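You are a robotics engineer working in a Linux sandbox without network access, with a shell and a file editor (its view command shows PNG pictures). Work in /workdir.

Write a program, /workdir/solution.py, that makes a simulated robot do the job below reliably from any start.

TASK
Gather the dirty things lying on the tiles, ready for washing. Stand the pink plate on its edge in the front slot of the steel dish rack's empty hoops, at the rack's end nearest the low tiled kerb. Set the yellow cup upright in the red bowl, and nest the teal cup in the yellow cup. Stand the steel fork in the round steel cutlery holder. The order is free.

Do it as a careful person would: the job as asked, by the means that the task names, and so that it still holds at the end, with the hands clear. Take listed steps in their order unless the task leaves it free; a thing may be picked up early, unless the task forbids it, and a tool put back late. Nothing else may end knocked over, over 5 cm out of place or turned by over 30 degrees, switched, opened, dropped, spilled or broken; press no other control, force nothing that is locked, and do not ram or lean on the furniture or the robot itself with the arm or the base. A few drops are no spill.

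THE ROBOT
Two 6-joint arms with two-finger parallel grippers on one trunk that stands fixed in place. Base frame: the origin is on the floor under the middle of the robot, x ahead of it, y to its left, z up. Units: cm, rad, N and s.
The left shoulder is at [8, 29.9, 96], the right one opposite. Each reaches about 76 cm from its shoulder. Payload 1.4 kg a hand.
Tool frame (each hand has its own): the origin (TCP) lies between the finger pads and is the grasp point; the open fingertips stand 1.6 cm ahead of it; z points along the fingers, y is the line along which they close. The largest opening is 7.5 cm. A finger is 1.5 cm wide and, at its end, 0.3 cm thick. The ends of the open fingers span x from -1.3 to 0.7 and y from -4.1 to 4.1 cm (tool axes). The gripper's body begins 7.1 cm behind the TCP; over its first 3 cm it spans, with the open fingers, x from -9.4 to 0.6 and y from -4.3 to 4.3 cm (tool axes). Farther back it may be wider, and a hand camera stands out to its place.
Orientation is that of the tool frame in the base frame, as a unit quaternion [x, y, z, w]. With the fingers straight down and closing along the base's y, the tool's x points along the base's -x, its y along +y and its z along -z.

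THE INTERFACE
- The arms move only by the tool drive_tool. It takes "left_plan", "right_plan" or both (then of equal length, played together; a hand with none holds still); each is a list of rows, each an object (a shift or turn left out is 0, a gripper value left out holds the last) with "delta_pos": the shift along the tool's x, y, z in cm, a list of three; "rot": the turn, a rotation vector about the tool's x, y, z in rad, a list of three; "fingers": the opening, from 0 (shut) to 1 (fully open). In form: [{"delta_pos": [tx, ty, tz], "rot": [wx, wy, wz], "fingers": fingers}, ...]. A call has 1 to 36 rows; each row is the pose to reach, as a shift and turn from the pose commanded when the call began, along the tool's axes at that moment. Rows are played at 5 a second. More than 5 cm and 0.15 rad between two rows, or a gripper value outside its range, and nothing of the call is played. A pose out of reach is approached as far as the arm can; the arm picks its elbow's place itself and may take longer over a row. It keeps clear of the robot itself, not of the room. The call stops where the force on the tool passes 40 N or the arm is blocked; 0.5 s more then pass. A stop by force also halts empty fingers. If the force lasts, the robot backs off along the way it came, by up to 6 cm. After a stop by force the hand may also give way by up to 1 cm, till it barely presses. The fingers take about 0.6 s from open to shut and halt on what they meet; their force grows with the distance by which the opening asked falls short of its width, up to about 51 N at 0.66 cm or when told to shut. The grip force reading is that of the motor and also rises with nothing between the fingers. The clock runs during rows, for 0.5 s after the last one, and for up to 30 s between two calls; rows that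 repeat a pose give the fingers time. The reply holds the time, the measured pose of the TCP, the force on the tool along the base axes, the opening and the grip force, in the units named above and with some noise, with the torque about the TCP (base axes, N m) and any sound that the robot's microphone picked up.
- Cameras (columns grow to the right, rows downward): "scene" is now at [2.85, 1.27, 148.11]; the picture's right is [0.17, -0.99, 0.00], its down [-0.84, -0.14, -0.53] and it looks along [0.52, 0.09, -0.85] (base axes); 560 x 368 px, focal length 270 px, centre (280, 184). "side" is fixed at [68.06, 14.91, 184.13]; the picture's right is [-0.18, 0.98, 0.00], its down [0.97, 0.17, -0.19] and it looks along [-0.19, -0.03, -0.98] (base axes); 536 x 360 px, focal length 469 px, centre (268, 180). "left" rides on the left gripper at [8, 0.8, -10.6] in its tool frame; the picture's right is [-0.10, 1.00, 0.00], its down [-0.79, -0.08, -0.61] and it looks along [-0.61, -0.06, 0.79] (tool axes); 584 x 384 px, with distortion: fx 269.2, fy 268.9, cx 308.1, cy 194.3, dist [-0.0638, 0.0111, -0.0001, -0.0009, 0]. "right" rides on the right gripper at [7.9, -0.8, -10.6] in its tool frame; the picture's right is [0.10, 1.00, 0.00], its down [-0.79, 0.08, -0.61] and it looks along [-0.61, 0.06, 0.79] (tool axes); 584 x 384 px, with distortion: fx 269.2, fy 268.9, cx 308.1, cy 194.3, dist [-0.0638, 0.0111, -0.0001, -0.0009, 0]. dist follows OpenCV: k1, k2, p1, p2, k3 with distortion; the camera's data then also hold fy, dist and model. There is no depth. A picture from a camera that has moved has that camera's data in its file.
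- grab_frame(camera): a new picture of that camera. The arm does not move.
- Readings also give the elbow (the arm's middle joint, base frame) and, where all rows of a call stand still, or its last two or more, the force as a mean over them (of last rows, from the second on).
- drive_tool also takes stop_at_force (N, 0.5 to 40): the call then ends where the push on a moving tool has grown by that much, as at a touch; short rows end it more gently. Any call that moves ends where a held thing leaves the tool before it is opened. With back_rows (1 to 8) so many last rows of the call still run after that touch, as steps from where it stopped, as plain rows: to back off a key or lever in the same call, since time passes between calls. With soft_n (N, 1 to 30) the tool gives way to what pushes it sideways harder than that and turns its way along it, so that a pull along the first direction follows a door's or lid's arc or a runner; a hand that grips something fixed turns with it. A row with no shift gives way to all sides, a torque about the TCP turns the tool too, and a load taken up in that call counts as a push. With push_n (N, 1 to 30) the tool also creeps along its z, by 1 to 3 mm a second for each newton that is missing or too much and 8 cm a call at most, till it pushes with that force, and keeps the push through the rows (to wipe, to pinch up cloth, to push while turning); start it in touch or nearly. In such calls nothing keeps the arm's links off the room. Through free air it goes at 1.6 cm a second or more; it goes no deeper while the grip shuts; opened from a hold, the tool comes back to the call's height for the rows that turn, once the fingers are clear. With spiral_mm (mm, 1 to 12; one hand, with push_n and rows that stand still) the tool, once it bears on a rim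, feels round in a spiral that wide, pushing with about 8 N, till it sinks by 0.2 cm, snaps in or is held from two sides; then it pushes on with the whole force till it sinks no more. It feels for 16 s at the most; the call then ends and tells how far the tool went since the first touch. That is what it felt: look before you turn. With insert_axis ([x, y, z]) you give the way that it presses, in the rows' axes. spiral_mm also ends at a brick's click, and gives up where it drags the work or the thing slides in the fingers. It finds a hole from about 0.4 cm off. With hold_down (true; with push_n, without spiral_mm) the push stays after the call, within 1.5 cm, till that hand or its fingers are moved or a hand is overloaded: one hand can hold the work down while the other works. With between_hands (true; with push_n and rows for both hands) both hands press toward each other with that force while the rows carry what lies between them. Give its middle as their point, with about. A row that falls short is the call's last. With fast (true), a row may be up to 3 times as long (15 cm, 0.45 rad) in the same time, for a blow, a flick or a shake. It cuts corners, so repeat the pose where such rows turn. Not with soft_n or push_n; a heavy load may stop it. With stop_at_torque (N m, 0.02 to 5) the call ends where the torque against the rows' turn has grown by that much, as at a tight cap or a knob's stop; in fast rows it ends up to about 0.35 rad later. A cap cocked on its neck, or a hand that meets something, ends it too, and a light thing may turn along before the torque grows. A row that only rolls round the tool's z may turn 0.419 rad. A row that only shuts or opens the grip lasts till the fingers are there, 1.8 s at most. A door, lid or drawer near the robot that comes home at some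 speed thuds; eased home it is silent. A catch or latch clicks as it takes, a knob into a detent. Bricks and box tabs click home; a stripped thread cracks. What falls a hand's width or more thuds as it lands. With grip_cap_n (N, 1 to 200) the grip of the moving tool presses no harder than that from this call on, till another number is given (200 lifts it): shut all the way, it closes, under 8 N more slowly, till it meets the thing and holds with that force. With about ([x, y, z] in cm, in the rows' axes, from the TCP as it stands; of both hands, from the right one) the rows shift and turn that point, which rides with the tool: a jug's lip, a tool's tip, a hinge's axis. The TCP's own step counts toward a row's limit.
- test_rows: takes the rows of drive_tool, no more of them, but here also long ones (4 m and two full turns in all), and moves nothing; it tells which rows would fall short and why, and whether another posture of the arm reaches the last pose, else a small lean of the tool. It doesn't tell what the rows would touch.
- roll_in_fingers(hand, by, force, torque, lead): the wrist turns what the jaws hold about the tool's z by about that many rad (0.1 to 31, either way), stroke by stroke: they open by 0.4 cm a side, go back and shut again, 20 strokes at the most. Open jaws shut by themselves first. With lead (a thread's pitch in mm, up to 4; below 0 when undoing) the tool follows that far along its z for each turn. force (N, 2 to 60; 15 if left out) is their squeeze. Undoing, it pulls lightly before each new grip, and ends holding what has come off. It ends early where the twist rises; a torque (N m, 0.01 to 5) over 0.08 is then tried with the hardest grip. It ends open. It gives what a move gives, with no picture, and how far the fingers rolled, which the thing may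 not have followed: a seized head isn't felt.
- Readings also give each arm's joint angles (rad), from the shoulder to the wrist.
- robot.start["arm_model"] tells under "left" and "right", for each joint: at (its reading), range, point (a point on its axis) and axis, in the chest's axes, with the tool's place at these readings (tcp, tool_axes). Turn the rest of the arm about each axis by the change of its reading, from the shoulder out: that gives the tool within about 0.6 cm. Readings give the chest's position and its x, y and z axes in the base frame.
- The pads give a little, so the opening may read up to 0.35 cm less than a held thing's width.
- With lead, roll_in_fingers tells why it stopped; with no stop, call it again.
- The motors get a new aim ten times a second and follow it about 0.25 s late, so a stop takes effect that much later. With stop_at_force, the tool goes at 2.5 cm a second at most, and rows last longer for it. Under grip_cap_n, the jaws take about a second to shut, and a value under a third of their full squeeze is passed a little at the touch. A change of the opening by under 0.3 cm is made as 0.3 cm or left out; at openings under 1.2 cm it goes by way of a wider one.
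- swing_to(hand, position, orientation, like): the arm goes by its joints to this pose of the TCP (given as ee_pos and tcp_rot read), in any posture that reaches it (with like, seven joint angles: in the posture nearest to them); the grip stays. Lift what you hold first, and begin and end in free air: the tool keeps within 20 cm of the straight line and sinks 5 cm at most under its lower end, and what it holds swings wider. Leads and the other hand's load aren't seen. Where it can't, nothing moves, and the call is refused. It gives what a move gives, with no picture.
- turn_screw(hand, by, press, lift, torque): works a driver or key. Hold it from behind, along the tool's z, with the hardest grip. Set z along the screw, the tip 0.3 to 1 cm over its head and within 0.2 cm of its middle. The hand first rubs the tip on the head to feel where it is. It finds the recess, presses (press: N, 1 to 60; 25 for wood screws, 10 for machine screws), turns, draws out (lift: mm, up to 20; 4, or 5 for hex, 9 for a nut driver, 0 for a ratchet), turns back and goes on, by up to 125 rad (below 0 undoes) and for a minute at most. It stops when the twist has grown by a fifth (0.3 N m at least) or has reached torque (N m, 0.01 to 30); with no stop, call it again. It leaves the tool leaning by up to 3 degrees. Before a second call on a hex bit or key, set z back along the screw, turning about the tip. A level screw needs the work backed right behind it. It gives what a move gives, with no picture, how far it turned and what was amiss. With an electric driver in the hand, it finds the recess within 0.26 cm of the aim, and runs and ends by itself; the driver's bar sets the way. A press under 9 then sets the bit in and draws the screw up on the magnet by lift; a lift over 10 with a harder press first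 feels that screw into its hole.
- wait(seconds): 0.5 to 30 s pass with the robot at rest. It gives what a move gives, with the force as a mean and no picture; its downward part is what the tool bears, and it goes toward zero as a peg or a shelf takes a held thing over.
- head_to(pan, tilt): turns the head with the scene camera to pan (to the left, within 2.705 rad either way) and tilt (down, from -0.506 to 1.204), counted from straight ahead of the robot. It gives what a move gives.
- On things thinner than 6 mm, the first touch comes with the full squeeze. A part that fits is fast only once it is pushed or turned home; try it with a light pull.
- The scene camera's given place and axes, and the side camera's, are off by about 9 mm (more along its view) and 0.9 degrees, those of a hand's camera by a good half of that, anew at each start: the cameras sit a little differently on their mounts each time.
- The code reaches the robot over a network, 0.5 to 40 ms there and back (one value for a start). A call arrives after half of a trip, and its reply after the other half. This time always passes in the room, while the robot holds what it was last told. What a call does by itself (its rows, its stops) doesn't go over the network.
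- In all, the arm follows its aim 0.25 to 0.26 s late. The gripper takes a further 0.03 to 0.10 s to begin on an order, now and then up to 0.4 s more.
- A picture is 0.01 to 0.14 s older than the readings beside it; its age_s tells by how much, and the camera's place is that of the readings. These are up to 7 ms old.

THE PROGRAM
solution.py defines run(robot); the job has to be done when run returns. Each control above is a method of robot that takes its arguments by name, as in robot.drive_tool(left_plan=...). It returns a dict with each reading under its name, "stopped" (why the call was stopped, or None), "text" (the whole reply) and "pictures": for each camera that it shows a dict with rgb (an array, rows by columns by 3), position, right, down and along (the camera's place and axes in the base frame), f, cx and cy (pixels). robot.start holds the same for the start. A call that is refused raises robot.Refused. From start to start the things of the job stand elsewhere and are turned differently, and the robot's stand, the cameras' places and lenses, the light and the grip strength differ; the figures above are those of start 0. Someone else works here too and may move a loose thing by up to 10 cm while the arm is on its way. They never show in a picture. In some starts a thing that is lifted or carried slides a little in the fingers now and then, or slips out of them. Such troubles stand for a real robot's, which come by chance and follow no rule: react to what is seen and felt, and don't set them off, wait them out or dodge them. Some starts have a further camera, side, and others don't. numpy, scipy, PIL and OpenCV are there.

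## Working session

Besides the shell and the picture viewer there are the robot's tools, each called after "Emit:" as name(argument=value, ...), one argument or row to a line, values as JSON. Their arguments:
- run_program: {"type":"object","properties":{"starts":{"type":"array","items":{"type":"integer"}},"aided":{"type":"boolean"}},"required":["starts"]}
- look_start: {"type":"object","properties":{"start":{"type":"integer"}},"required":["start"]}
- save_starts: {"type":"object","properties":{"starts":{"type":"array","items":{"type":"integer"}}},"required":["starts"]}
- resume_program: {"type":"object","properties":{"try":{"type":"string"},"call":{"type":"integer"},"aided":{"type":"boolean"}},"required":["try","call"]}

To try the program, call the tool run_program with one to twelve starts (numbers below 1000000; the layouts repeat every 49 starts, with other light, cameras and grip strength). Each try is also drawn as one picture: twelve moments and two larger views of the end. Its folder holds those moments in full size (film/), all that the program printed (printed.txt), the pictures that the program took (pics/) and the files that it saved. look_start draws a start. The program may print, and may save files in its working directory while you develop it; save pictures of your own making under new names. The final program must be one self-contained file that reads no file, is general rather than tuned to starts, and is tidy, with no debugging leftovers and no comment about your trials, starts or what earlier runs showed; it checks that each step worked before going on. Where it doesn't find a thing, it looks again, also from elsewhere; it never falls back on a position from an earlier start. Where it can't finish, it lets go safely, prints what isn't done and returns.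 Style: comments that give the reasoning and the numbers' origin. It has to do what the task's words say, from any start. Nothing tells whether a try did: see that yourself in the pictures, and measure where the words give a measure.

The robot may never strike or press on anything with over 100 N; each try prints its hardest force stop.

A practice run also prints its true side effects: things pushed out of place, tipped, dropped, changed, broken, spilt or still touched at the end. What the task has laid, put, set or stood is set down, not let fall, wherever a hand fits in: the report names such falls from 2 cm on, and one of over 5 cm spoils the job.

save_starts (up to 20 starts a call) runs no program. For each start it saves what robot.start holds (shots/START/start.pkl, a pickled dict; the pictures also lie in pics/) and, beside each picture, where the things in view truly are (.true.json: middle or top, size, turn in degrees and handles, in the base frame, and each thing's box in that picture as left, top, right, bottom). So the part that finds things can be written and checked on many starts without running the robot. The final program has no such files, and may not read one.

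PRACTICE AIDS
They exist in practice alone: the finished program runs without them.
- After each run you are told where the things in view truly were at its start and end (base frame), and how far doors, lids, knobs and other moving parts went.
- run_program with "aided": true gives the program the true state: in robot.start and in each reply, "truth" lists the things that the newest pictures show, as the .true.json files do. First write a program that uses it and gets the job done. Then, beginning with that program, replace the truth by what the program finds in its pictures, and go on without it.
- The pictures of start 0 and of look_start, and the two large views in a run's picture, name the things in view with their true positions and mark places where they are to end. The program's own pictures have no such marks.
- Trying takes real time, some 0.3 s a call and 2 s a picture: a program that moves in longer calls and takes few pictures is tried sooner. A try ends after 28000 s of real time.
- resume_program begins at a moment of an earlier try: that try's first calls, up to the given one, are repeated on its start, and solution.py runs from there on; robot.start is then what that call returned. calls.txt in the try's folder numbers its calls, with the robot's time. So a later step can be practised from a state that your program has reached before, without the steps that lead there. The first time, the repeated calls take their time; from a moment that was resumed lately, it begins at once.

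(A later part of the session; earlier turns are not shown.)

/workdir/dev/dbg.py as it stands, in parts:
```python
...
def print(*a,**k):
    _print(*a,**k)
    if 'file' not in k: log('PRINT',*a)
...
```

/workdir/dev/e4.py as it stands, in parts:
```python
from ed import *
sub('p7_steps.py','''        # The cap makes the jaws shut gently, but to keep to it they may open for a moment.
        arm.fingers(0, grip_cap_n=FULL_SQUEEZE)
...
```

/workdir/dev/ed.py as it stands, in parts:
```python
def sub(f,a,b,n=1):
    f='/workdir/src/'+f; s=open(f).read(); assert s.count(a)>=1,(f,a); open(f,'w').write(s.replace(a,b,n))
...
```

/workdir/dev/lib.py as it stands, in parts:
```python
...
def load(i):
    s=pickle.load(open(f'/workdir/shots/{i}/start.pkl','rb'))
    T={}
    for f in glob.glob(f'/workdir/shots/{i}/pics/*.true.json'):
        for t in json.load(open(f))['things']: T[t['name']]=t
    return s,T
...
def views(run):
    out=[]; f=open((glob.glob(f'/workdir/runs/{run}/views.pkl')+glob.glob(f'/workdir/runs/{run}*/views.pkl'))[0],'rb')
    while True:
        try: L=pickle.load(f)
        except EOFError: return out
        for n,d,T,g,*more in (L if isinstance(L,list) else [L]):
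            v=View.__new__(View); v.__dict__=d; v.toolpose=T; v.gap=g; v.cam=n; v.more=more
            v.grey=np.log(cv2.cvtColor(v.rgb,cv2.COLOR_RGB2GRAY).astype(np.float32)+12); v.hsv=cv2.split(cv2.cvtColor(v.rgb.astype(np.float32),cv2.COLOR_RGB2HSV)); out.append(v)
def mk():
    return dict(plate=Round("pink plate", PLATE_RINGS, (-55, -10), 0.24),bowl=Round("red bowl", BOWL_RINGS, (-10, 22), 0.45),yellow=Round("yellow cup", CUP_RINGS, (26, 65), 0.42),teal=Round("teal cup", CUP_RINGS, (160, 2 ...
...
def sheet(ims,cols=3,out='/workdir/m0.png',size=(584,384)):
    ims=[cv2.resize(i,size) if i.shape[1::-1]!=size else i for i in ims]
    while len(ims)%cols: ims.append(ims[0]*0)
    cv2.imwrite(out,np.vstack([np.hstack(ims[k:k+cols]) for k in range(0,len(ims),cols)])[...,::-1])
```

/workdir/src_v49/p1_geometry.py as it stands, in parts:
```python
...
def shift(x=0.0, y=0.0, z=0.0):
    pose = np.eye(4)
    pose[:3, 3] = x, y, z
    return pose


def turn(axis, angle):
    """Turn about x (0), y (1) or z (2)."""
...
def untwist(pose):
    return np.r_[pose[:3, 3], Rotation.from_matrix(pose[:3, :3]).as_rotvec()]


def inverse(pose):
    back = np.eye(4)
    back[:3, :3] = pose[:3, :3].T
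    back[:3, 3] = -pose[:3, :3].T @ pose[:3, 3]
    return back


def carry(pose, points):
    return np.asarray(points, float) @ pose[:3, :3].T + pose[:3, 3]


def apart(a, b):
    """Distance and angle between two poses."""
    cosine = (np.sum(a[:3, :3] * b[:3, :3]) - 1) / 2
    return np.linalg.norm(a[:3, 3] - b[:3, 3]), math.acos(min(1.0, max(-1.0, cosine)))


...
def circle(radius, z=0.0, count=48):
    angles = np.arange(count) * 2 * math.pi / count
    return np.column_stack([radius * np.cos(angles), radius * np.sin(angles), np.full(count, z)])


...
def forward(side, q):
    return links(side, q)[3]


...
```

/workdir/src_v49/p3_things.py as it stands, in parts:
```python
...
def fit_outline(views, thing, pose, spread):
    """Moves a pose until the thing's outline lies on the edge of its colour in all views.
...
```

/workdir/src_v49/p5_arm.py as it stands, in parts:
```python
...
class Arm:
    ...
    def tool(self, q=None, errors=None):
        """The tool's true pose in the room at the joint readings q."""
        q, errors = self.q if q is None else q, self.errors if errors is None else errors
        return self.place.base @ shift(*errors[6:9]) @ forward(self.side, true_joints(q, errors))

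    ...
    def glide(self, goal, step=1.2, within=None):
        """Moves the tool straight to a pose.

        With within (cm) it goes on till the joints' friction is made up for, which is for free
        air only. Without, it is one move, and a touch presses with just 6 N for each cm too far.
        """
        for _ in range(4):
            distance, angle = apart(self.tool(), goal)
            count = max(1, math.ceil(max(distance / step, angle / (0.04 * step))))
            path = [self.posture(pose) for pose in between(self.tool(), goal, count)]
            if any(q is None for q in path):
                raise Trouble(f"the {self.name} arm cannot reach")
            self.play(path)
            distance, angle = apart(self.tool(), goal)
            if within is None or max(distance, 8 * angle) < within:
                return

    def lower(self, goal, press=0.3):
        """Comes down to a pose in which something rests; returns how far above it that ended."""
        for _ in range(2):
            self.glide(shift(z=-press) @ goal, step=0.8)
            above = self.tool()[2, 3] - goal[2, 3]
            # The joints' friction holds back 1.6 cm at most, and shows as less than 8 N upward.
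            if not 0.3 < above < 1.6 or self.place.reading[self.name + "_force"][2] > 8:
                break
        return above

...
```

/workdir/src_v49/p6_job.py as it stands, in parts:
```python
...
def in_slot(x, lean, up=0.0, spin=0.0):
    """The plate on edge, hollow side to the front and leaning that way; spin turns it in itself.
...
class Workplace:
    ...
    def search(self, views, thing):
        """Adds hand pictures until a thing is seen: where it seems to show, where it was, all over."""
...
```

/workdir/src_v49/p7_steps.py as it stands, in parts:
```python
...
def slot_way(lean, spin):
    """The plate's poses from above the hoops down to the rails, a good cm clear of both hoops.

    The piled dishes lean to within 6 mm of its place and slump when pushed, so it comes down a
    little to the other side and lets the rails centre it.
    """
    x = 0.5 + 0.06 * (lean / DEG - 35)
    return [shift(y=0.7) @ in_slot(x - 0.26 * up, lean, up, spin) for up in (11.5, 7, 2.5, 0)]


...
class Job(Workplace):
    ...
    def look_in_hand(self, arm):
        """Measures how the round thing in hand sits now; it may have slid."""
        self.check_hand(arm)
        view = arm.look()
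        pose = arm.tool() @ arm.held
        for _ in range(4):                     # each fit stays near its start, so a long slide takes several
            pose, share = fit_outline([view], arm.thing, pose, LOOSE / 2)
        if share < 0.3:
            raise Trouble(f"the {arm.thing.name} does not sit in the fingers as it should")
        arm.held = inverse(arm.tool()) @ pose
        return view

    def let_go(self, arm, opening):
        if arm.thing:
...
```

```bash
cd /workdir/dev; cat > t_pile5.py <<'E'
from lib import *
from scipy.spatial import cKDTree
def dish(R): return np.vstack([circle(R*(0.51+0.49*k),3.35*k,240) for k in np.linspace(0,1,25)]+[circle(R*0.51*k,0,120) for k in np.linspace(0,1,15)])
def pose(c,yaw,tilt,s,h): return shift(*c)@turn(2,yaw*DEG)@turn(0,-s*tilt*DEG)@shift(z=-h/2)
for s in(1,-1):
  pile=np.vstack([carry(pose((4.75,-11.46,89.1),4,74,s,3.4),dish(8.7)),carry(pose((4.8,-13.02,90.6),3,82,s,3.5),dish(10.7))]); tree=cKDTree(pile); P=dish(10.7)
  def c(p):
    d,i=tree.query(carry(p,P)); return d.min()
  print('sense',s,'rest poses',[(l,round(c(in_slot(x,l*DEG)),2)) for x,l in((0.5,35),(0,20),(-0.5,0),(-2.5,-20))])
  for lean in(35,45):
   for dx in(0,1):
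    print('lean',lean,'dx',dx)
    for dy in(0.7,0,-0.5,-1,-1.5):
        x=0.5+0.06*(lean-35)+dx
        print('  dy',dy,np.array([c(shift(y=dy)@in_slot(x-0.26*up,lean*DEG,up)) for up in(11.5,9,7,5,2.5,1.2,0)]))
E
OMP_NUM_THREADS=1 python3 t_pile5.py | sed -n 26,60p; sed -n 1,30p t_ih2.py
```

```text
sense -1 rest poses [(35, np.float64(0.74)), (20, np.float64(0.59)), (0, np.float64(0.06)), (-20, np.float64(0.05))]
lean 35 dx 0
  dy 0.7 [5.69 4.23 3.32 2.61 1.84 1.51 1.28]
  dy 0 [5.11 3.69 2.74 2.02 1.27 0.96 0.74]
  dy -0.5 [4.69 3.31 2.33 1.6  0.86 0.56 0.36]
  dy -1 [4.27 2.94 1.92 1.18 0.46 0.17 0.04]
  dy -1.5 [3.86 2.58 1.53 0.77 0.06 0.03 0.04]
lean 35 dx 1
  dy 0.7 [5.24 3.77 2.87 2.13 1.29 0.92 0.65]
  dy 0 [4.74 3.22 2.27 1.53 0.71 0.37 0.11]
  dy -0.5 [4.31 2.83 1.85 1.1  0.3  0.02 0.02]
  dy -1 [3.88 2.45 1.43 0.69 0.04 0.04 0.03]
  dy -1.5 [3.46 2.07 1.03 0.26 0.01 0.04 0.02]
lean 45 dx 0
  dy 0.7 [5.41 3.96 3.09 2.39 1.62 1.3  1.1 ]
  dy 0 [4.9  3.41 2.5  1.8  1.05 0.75 0.57]
  dy -0.5 [4.47 3.02 2.08 1.38 0.64 0.36 0.19]
  dy -1 [4.05 2.63 1.66 0.96 0.24 0.04 0.05]
  dy -1.5 [3.63 2.26 1.25 0.55 0.06 0.06 0.04]
lean 45 dx 1
  dy 0.7 [5.   3.53 2.66 1.92 1.07 0.71 0.48]
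  dy 0 [4.49 2.96 2.06 1.32 0.49 0.15 0.04]
  dy -0.5 [4.1  2.56 1.62 0.9  0.09 0.06 0.05]
  dy -1 [3.67 2.17 1.2  0.47 0.02 0.03 0.02]
  dy -1.5 [3.25 1.79 0.78 0.06 0.01 0.02 0.03]
from lib import *
M=mk()
for d in sorted(glob.glob('/workdir/runs/01[7-9]*')+glob.glob('/workdir/runs/020*')):
    run=os.path.basename(d)
    try: V=views(run+'/..//'+run)
    except Exception as e: continue
    for b,v in enumerate(V):
        if not(v.more and v.cam!='scene' and any('cup' in (x[0] or '') for x in v.more[1])): continue
        n,h0,T=[x for x in v.more[1] if x[0]][0]; P=T@h0; pl=M[n.split()[0]]; s=f'{run} {b} {n[:4]} gap {v.gap}'
        for it in range(4):
            P,sh=fit_outline([v],pl,P,LOOSE/2); D=inverse(T@h0)@P
            if it in (0,3): s+=f' | {D[:3,3]} {math.acos(D[2,2])/DEG:.0f}d {sh:.2f}'
        print(s)
```

```bash
cd /workdir; cut -c1-200 runs/049_start382/calls.txt | sed -n 118,180p | tr '\n' ';'; ls runs/049_start382/pics | grep png | tail -22 | tr '\n' ' '; cat runs/049_start382/printed.txt
```

```text
118 211.1 s drive_tool;119 212.1 s drive_tool;120 214.4 s drive_tool;121 218.6 s drive_tool;122 218.6 s grab_frame;123 225.5 s drive_tool;124 225.5 s grab_frame;125 227.6 s drive_tool;126 228.4 s drive_tool;127 229.9 s drive_tool;128 232.1 s drive_tool;129 234.0 s drive_tool;130 235.1 s drive_tool;131 236.9 s drive_tool;132 241.5 s drive_tool;133 241.5 s grab_frame;134 245.2 s drive_tool;135 245.2 s grab_frame;136 250.2 s drive_tool;137 255.2 s drive_tool;138 255.2 s grab_frame;139 257.0 s drive_tool;140 258.6 s drive_tool;141 260.2 s drive_tool;142 263.1 s drive_tool;143 263.2 s grab_frame;144 267.0 s drive_tool;145 267.0 s grab_frame;146 271.7 s drive_tool;147 278.1 s drive_tool;148 278.1 s grab_frame;149 280.2 s drive_tool;150 281.0 s drive_tool;151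 282.3 s drive_tool;152 285.0 s drive_tool;153 286.6 s drive_tool;154 292.3 s drive_tool;155 294.2 s drive_tool;156 295.4 s drive_tool;157 296.9 s drive_tool;158 297.8 s drive_tool;159 301.2 s drive_tool;160 301.3 s grab_frame;161 307.8 s drive_tool;162 308.8 s drive_tool;163 308.8 s grab_frame;164 310.5 s drive_tool;165 311.3 s drive_tool;166 312.6 s drive_tool;167 314.9 s drive_tool;168 316.5 s drive_tool;169 322.3 s drive_tool;170 322.3 s grab_frame;171 323.6 s drive_tool;172 325.9 s drive_tool;173 327.3 s drive_tool;174 328.4 s drive_tool;175 330.2 s drive_tool;176 333.2 s drive_tool;177 333.2 s grab_frame;178 338.3 s drive_tool;179 338.3 s grab_frame;180 343.1 s drive_tool;076_scene.png 079_right.png 083_right.png 086_right.png 103_right.png 112_right.png 134_scene.png 136_right.png 138_right.png 149_scene.png 151_right.png 161_scene.png 163_right.png 167_right.png 172_scene.png 174_right.png 178_right.png 191_scene.png 194_right.png 202_scene.png 209_scene.png 211_right.png yellow cup: the right arm is held off the robot's own body
fork: the right arm was stopped: stopped in row 5 (right hand): the held thing left the tool; the commanded pose is now the measured one
fork: the right arm was stopped: stopped in row 5 (right hand): the force on the tool passed its limit at 40 N (the readings are from after the stop); the commanded pose is now the measured one
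All four things are in their places.
```

View /workdir/runs/049_start382/film.png

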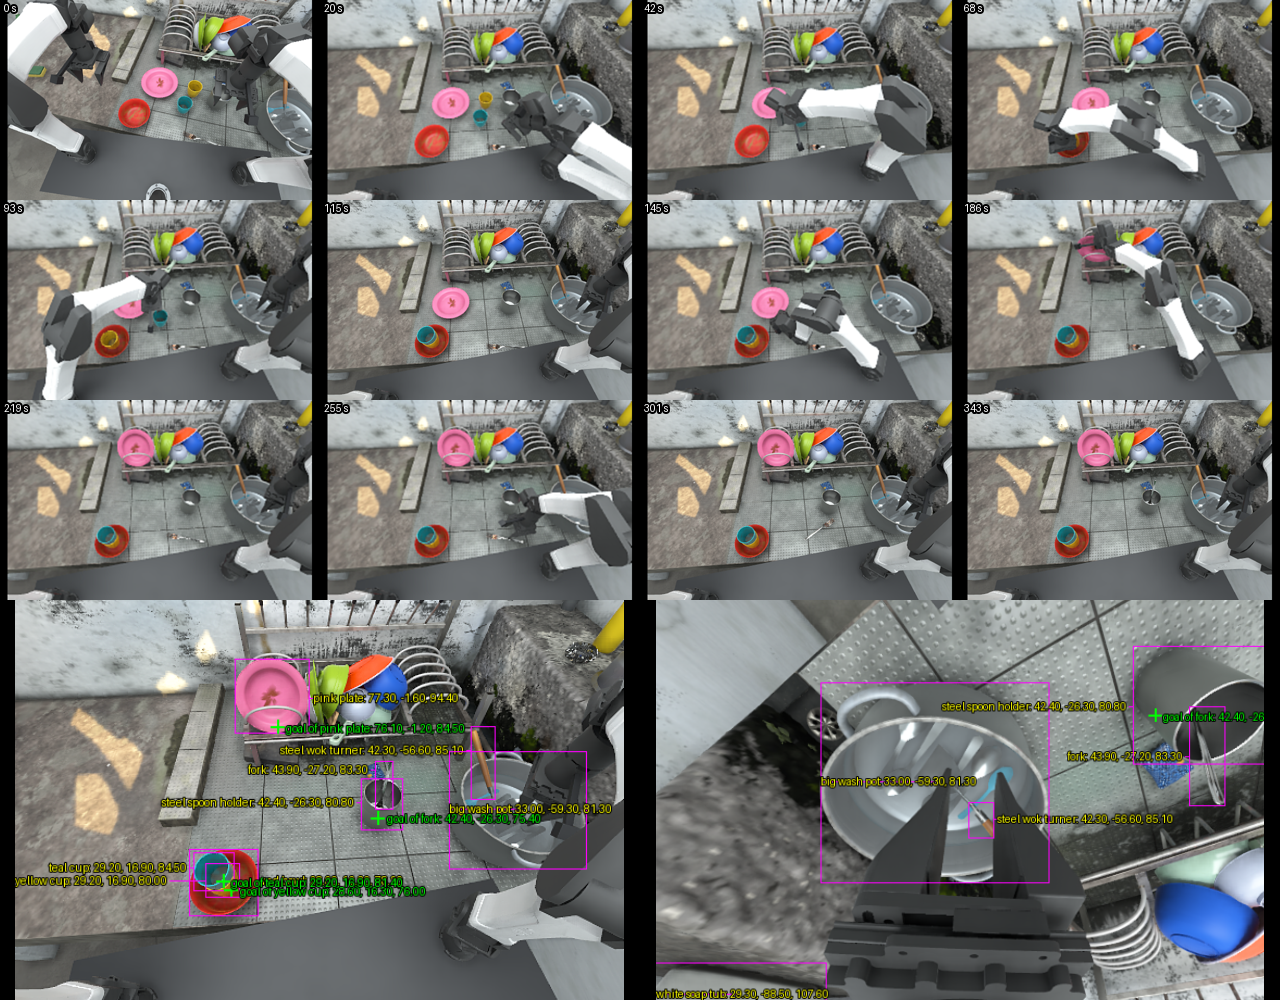

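```bash
cd /workdir/dev; cat > t_press.py <<'E'
import glob,re,numpy as np
np.set_printoptions(precision=2,suppress=True)
rows=[]
for f in sorted(glob.glob('../runs/*/log.txt')):
    if int(f.split('/')[2][:3])<26: continue
    L=open(f).read().split('\n'); step=''
    for i,l in enumerate(L):
        if l.startswith('>') and l.split()[0][1:] in('stand_fork','set_yellow','nest_teal','rack_plate','slide','move_fork','move_cup','survey','recover'): step=l.split()[0]
        m=re.search(r'F \[(.*?)\]',l)
        if m:
            F=np.fromstring(m.group(1),sep=' ')
            if F[2]>18: rows.append((F[2],f.split('/')[2],step,l.strip()[:130]))
for r in sorted(rows)[::-1][:22]: print(*r[1:])
print(len(rows))
E
python3 t_press.py
```

```text
026_start83 >move_fork t=192.8 right 2 rows at [-52.39 -33.38  77.  ] err [ 0.12 -0.43  0.96] 0.4 deg F [-3.4 -1.6 23.3] gap 4.54 0.0 slack 0.79
033_start202 >stand_fork t=270.4 right 2 rows at [-49.55 -35.44  77.07] err [ 0.42 -0.12  0.99] 0.6 deg F [ 0.2 -5.8 22.9] gap 3.0 0.6 slack 0.62
032_start181 >move_fork t=256.4 right 2 rows at [-52.19 -33.63  77.07] err [ 0.19 -0.38  1.02] 0.1 deg F [-2.3 -2.9 22.2] gap 4.49 0.1 slack 0.79
033_start202 >stand_fork t=245.8 right 2 rows at [-49.16 -35.17  77.14] err [ 0.64 -0.04  1.06] 1.0 deg F [ 0.  -4.4 22. ] gap 2.94 0.7 slack 0.64
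033_start279 >move_fork t=244.1 right 2 rows at [-52.48 -33.59  77.1 ] err [ 0.13 -0.49  1.05] 0.2 deg F [-0.2 -2.7 21.8] gap 4.44 0.0 slack 0.78
032_start181 >move_fork t=294.3 right 2 rows at [-52.44 -33.28  77.04] err [ 0.17 -0.33  1.  ] 0.2 deg F [-1.1 -3.  21.7] gap 4.62 0.2 slack 0.77
033_start181 >move_fork t=295.2 right 2 rows at [-52.08 -33.9   77.05] err [ 0.21 -0.42  1.  ] 0.5 deg F [-1.2 -3.4 21.5] gap 4.49 0.0 slack 0.80
033_start202 >stand_fork t=272.9 fingers 0 -> 0.78 39.6 [-49.83 -35.5   77.08] F [-0.9 -5.7 21.4]
033_start230 >move_fork t=191.8 right 2 rows at [-52.24 -33.95  77.09] err [ 0.22 -0.48  1.04] 0.3 deg F [-1.  -3.3 21.2] gap 4.45 0.1 slack 0.80
026_start83 >move_fork t=195.5 fingers 0 -> 2.12 23.0 [-52.54 -33.2   76.98] F [-4.1 -2.4 21. ]
033_start279 >move_fork t=246.8 fingers 0 -> 2.12 22.1 [-52.74 -33.63  77.11] F [-3.1 -2.  20.7]
032_start181 >move_fork t=258.9 fingers 0 -> 2.15 23.0 [-52.34 -33.47  77.06] F [-3.2 -4.3 20.4]
032_start181 >move_fork t=297.2 fingers 0 -> 2.08 20.1 [-52.72 -33.16  77.05] F [-3.2 -3.6 20.2]
033_start181 >move_fork t=268.0 right 2 rows at [-52.5  -33.09  76.99] err [ 0.02 -0.22  0.95] 0.3 deg F [-2.  -1.7 19.6] gap 4.46 0.0 slack 0.76
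033_start230 >move_fork t=194.3 fingers 0 -> 2.24 23.3 [-52.58 -33.95  77.05] F [-3.8 -1.6 19.3]
033_start181 >move_fork t=297.7 fingers 0 -> 2.15 21.6 [-52.33 -33.84  77.01] F [-3.3 -3.6 18.9]
033_start181 >move_fork t=322.8 right 2 rows at [-53.16 -29.22  77.03] err [-0.07  0.01  1.13] 1.5 deg F [-5.2 -3.9 18.8] gap 3.8 0.1 slack 0.74
026_start34 >move_fork t=222.9 right 2 rows at [-53.14 -29.85  77.04] err [ 0.13 -0.24  1.15] 0.9 deg F [-4.6 -5.9 18.7] gap 3.78 0.1 slack 0.77
033_start181 >move_fork t=270.7 fingers 0 -> 1.82 22.0 [-52.52 -32.92  77.01] F [-3.7 -3.3 18.4]
19
```

Emit:
resume_program(
  try="049_start382",
  call=139,
  aided=true,
)

```text
start 382: the program ran to its end; ended at 257 s after 4 calls; force stops 0; side effects: none; picture: runs/055_start382/film.png
truly, at the start (base frame, cm): pink plate middle [50.8, 6.3, 76.7], turned -97.0 degrees; left front plate slot top [76.1, -1.2, 84.5], turned -97.0 degrees; yellow cup middle [46.8, -13.5, 79.0], turned -99.0 degrees; dirty bowl top [28.6, 16.3, 76.0], turned 145.0 degrees; teal cup middle [36.1, -8.4, 79.0], turned -107.0 degrees; dirty cup top [46.8, -13.5, 75.6], turned -99.0 degrees; fork middle [20.5, -18.4, 76.1], turned 79.0 degrees; spoon holder top [42.3, -26.3, 75.4], turned -8.0 degrees; red bowl middle [28.6, 16.3, 78.2], turned 145.0 degrees; steel spoon holder middle [42.3, -26.3, 80.8], turned -8.0 degrees; blue scouring sponge middle [56.6, -30.2, 75.9]; steel wok turner middle [42.3, -56.6, 85.1], turned -164.0 degrees
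truly, at the end (base frame, cm): pink plate middle [77.3, -1.6, 94.4], turned 61.0 degrees; left front plate slot top [76.1, -1.2, 84.5], turned -97.0 degrees; yellow cup middle [29.2, 16.9, 80.0], turned -8.0 degrees; dirty bowl top [28.6, 16.3, 76.0], turned 145.0 degrees; teal cup middle [29.2, 16.9, 84.5], turned -162.0 degrees; dirty cup top [29.2, 16.9, 76.6], turned -8.0 degrees; fork middle [24.7, -19.2, 76.1], turned 69.0 degrees; spoon holder top [42.3, -26.3, 75.4], turned -8.0 degrees; steel spoon holder middle [42.3, -26.3, 80.8], turned -8.0 degrees; blue scouring sponge middle [56.6, -30.2, 75.9]; red bowl middle [28.6, 16.3, 78.2], turned 145.0 degrees; steel wok turner middle [42.3, -56.6, 85.1], turned -164.0 degrees; big wash pot middle [33.0, -59.3, 81.3], turned -110.0 degrees
```

Emit:
resume_program(
  try="049_start382",
  call=140,
  aided=true,
)

```text
start 382: the program ran to its end; ended at 259 s after 4 calls; force stops 1, the hardest at 40 N; side effects: none; picture: runs/056_start382/film.png
truly, at the start (base frame, cm): pink plate middle [50.8, 6.3, 76.7], turned -97.0 degrees; left front plate slot top [76.1, -1.2, 84.5], turned -97.0 degrees; yellow cup middle [46.8, -13.5, 79.0], turned -99.0 degrees; dirty bowl top [28.6, 16.3, 76.0], turned 145.0 degrees; teal cup middle [36.1, -8.4, 79.0], turned -107.0 degrees; dirty cup top [46.8, -13.5, 75.6], turned -99.0 degrees; fork middle [20.5, -18.4, 76.1], turned 79.0 degrees; spoon holder top [42.3, -26.3, 75.4], turned -8.0 degrees; red bowl middle [28.6, 16.3, 78.2], turned 145.0 degrees; steel spoon holder middle [42.3, -26.3, 80.8], turned -8.0 degrees; blue scouring sponge middle [56.6, -30.2, 75.9]; steel wok turner middle [42.3, -56.6, 85.1], turned -164.0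 degrees
truly, at the end (base frame, cm): pink plate middle [77.3, -1.6, 94.4], turned 61.0 degrees; left front plate slot top [76.1, -1.2, 84.5], turned -97.0 degrees; yellow cup middle [29.2, 16.9, 80.0], turned -8.0 degrees; dirty bowl top [28.6, 16.3, 76.0], turned 145.0 degrees; teal cup middle [29.2, 16.9, 84.5], turned -162.0 degrees; dirty cup top [29.2, 16.9, 76.6], turned -8.0 degrees; fork middle [24.7, -19.2, 76.1], turned 69.0 degrees; spoon holder top [42.3, -26.3, 75.4], turned -8.0 degrees; steel spoon holder middle [42.3, -26.3, 80.8], turned -8.0 degrees; blue scouring sponge middle [56.6, -30.2, 75.9]; red bowl middle [28.6, 16.3, 78.2], turned 145.0 degrees; big wash pot middle [33.0, -59.3, 81.3], turned -110.0 degrees; steel wok turner middle [42.3, -56.6, 85.1], turned -164.0 degrees
```

```bash
cd /workdir/dev; python3 - <<'E'
from lib import *
for run in('055','056'):
    o=pickle.load(open(glob.glob(f'../runs/{run}*/probe.pkl')[0],'rb')); s=o['start']
    P=shift(*s['right_ee_pos']); P[:3,:3]=Rotation.from_quat(s['right_tcp_rot']).as_matrix(); print(P[:3],s['right_force'],s['right_torque'],s['right_finger_gap'],s['right_joint angles'],s['stopped'])
    print([t for c in('right','scene') for t in o[c].get('truth',[]) if t['name']=='fork'][:1])
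    ims=[o[c]['pictures'][c]['rgb'] for c in('right','scene','side') if c in o]
sheet(ims,2,size=(876,576))
E
```

```text
[[ -0.14   0.99  -0.09  24.81]
 [  0.95   0.16   0.27 -18.47]
 [  0.28  -0.04  -0.96  79.44]] [-0.4, -1.0, 2.7] [-0.05, 0.03, 0.06] 5.1 [0.138, 0.178, 0.0, 2.578, 0.438, 1.288, 1.546] None
[{'name': 'fork', 'centre': [24.7, -19.2, 76.1], 'size': [19.5, 2.5, 2.2], 'yaw': 69.0, 'tilt': 0, 'foot_top_z': [75.0, 77.2], 'handles': [[23.8, -21.8, 75.7]]}]
[[ -0.14   0.99  -0.1   24.71]
 [  0.95   0.16   0.27 -18.45]
 [  0.28  -0.05  -0.96  76.75]] [-0.1, -0.4, 0.6] [-0.01, -0.01, 0.01] 5.1 [0.138, 0.302, 0.0, 2.599, 0.3, 1.288, 1.546] stopped in row 5 (right hand): the force on the tool passed its limit at 40 N (the readings are from after the stop); the commanded pose is now the measured one
[{'name': 'fork', 'centre': [24.7, -19.2, 76.1], 'size': [19.5, 2.5, 2.2], 'yaw': 69.0, 'tilt': 0, 'foot_top_z': [75.0, 77.2], 'handles': [[23.8, -21.8, 75.7]]}]
```

View /workdir/m0.png

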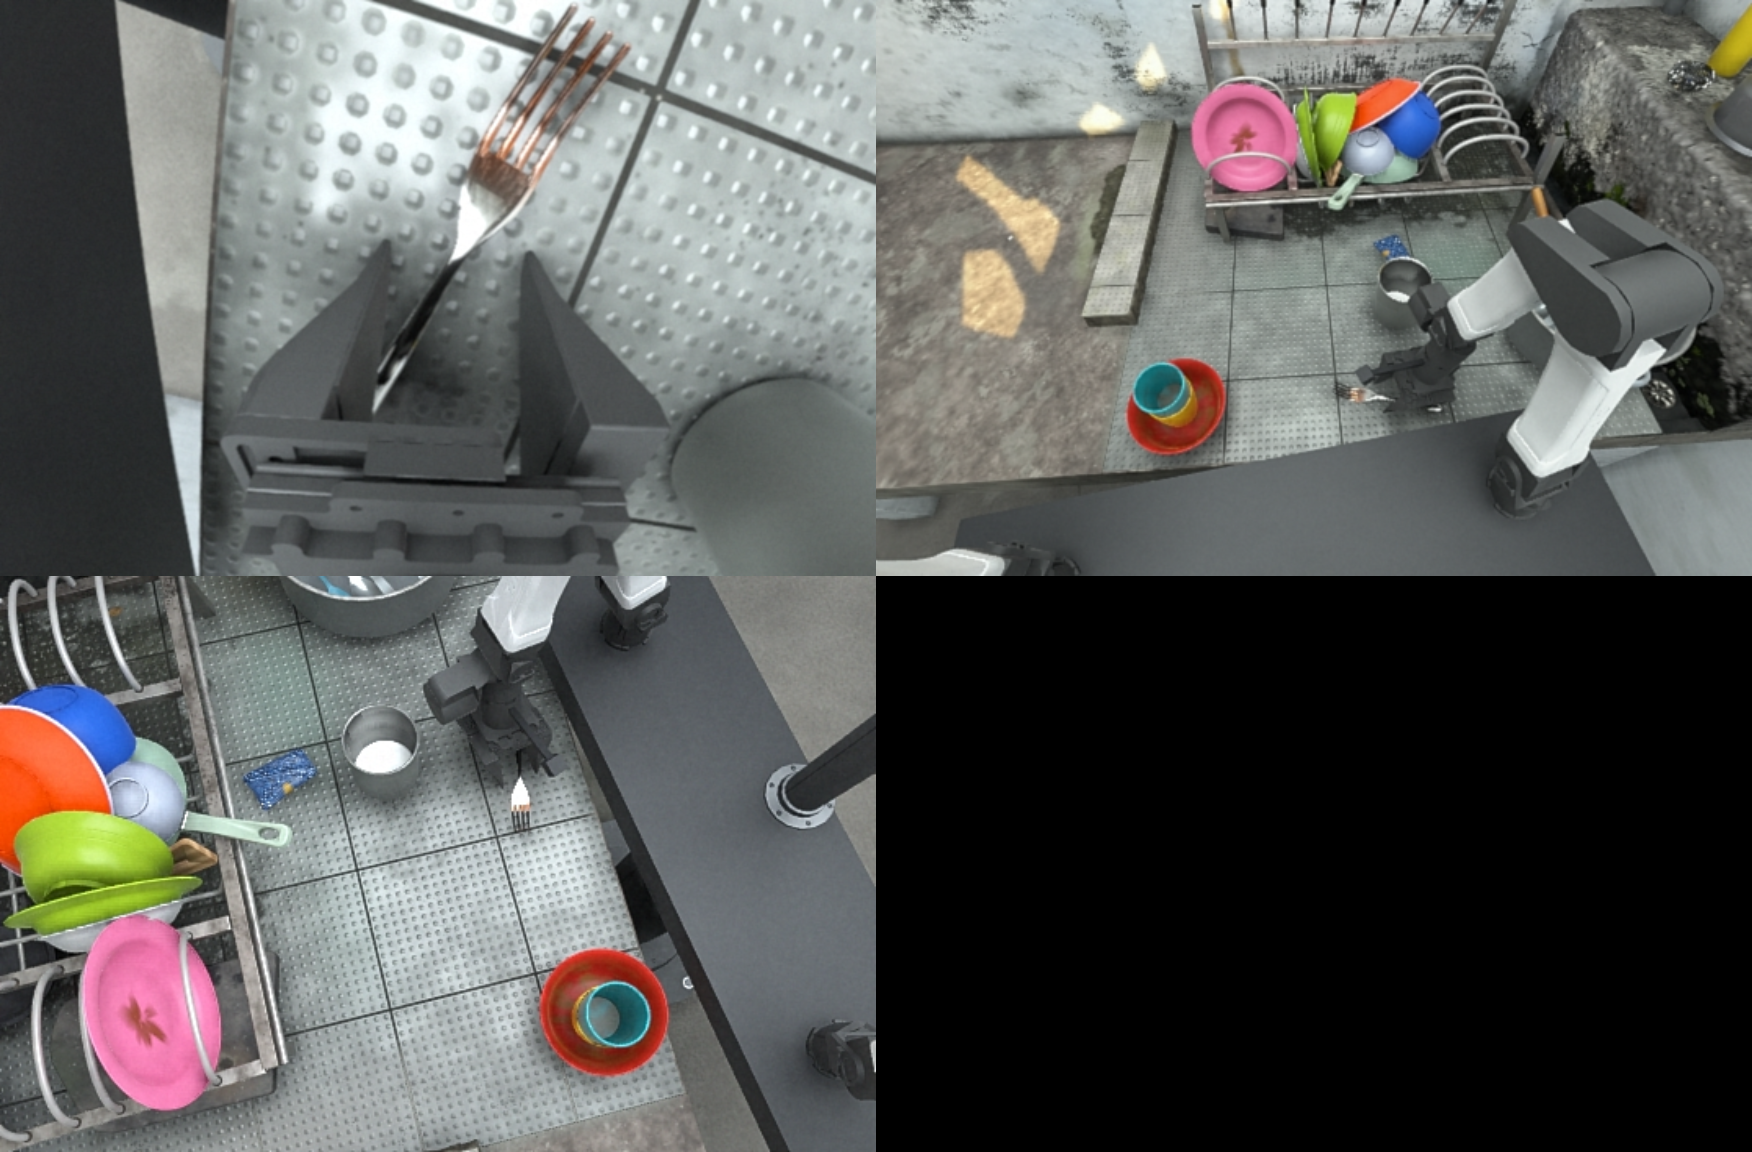

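```bash
cd /workdir/dev; cat > t_ih3.py <<'E'
from lib import *
import re
from multiprocessing import Pool
M=mk()
def one(f):
    run=f.split('/')[2]; L=open(f).read().split('\n'); V=None; out=[]
    for i,l in enumerate(L):
        if 'cup' in l and 'IN HAND' in l and 'tilt None' not in l:
            c=np.fromstring(re.search(r'\[(.*?)\]',l).group(1),sep=' '); tilt=int(re.search(r'tilt (\d+)',l).group(1)); cup=M[l.split()[1]]
            j=i
            while 'look ' not in L[j] and 'overview' not in L[j]: j+=1
            if 'overview' in L[j]: continue
            k=int(L[j].split()[1]); arm=L[j].split()[2]; V=V or views(run); v=V[k]
            n,held,T=v.more[1][arm=='right']; row=[];Ps=[]
            for sp,N in((LOOSE/2,4),(LOOSE,12)):
                P=T@held
                for _ in range(N): P,sh=fit_outline([v],cup,P,sp)
                row+=[carry(P,cup.middle)[2]-c[2],math.acos(min(1,P[2,2]))/DEG-tilt,sh]; Ps.append(P)
            out.append((run,row+[np.linalg.norm(Ps[0][:3,3]-Ps[1][:3,3]),apart(*Ps)[1]/DEG]))
    return out
if __name__=='__main__':
    fs=[f for f in sorted(glob.glob('../runs/*/log.txt')) if int(f.split('/')[2][:3])>=26]
    R=sum(Pool(2).map(one,fs),[]); E=np.array([r[1] for r in R]); print(len(E)); print(E.mean(0)); print(E.std(0)); print(E.min(0)); print(E.max(0))
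    for r in sorted(R,key=lambda r:-r[1][-1])[:6]: print(r[0],np.array(r[1]))
E
OMP_NUM_THREADS=1 timeout 560 python3 t_ih3.py
```

```text
140
[ 0.43  1.44  0.84  0.43  1.44  0.84  0.01 10.16]
[0.21 2.12 0.05 0.21 2.13 0.05 0.01 8.56]
[-0.03 -2.38  0.63 -0.03 -2.63  0.6   0.    0.09]
[ 1.93  9.99  0.94  1.94 10.66  0.96  0.06 47.29]
026_start16 [ 0.34  1.72  0.84  0.34  1.8   0.86  0.01 47.29]
026_start17 [ 0.41  4.29  0.82  0.41  3.99  0.83  0.01 39.32]
030_start167 [ 0.41  2.46  0.78  0.42  2.46  0.78  0.01 36.75]
040_start303 [ 0.26  1.91  0.86  0.26  1.77  0.84  0.02 35.61]
040_start327 [ 0.34  2.34  0.88  0.34  2.35  0.87  0.   35.49]
029_start99 [ 0.42  1.25  0.84  0.41  1.32  0.86  0.01 26.8 ]
```

```bash
cd /workdir/dev; python3 - <<'E'
from ed import *
import inspect; print(inspect.getsource(sub))
sub('p7_steps.py','''        for _ in range(4):                     # each fit stays near its start, so a long slide takes several
            pose, share = fit_outline([view], arm.thing, pose, LOOSE / 2)
''','''        for _ in range(12):                    # a fit stays near its start, most of all for a plate seen edge on
            pose, share = fit_outline([view], arm.thing, pose, LOOSE)
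''')
sub('p7_steps.py','''        arm.held = inverse(arm.tool()) @ pose
        return view
''','''        held = inverse(arm.tool()) @ pose
        arm.held = held @ turn(2, -untwist(inverse(arm.held) @ held)[5])     # an outline shows no spin
        return view
''')
sub('p7_steps.py','''    return [shift(y=0.7) @ in_slot(x - 0.26 * up, lean, up, spin) for up in (11.5, 7, 2.5, 0)]
''','''    return [shift(y=1.3 if up else 0.8) @ in_slot(x - 0.26 * up, lean, up, spin) for up in (11.5, 7, 2.5, 0)]
''')
sub('p5_arm.py','''        for _ in range(2):
            self.glide(shift(z=-press) @ goal, step=0.8)
''','''        # The arm gives way with the square of its lever, so a folded one comes slower and aims less deep.
        give = min(1, math.dist(forward(self.side, self.q)[:2, 3], (6, 30 * self.side)) / 45) ** 2
        for _ in range(2):
            self.glide(shift(z=-press * give) @ goal, step=0.4 + 0.4 * give)
''')
sub('p5_arm.py','''air only. Without, it is one move, and a touch presses with just 6 N for each cm too far.''','''air only. Without, it is one move, and a touch at mid reach presses with 6 N for each cm too far.''')
E
cd ..; dev/build.sh dev/dbg.py; awk 'length>120{print FILENAME": "FNR}' src/*.py; cd dev;  OMP_NUM_THREADS=1 timeout 560 python3 t_plan.py 1 2>&1 | grep -vE "stand_fork [lr] [0-9.]+ x\S+ f\S+ t\S+ s\S+ rows" | head
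```

```text
def sub(f,a,b,n=1):
    f='/workdir/src/'+f; s=open(f).read(); assert s.count(a)>=1,(f,a); open(f,'w').write(s.replace(a,b,n))

2153 solution.py
```

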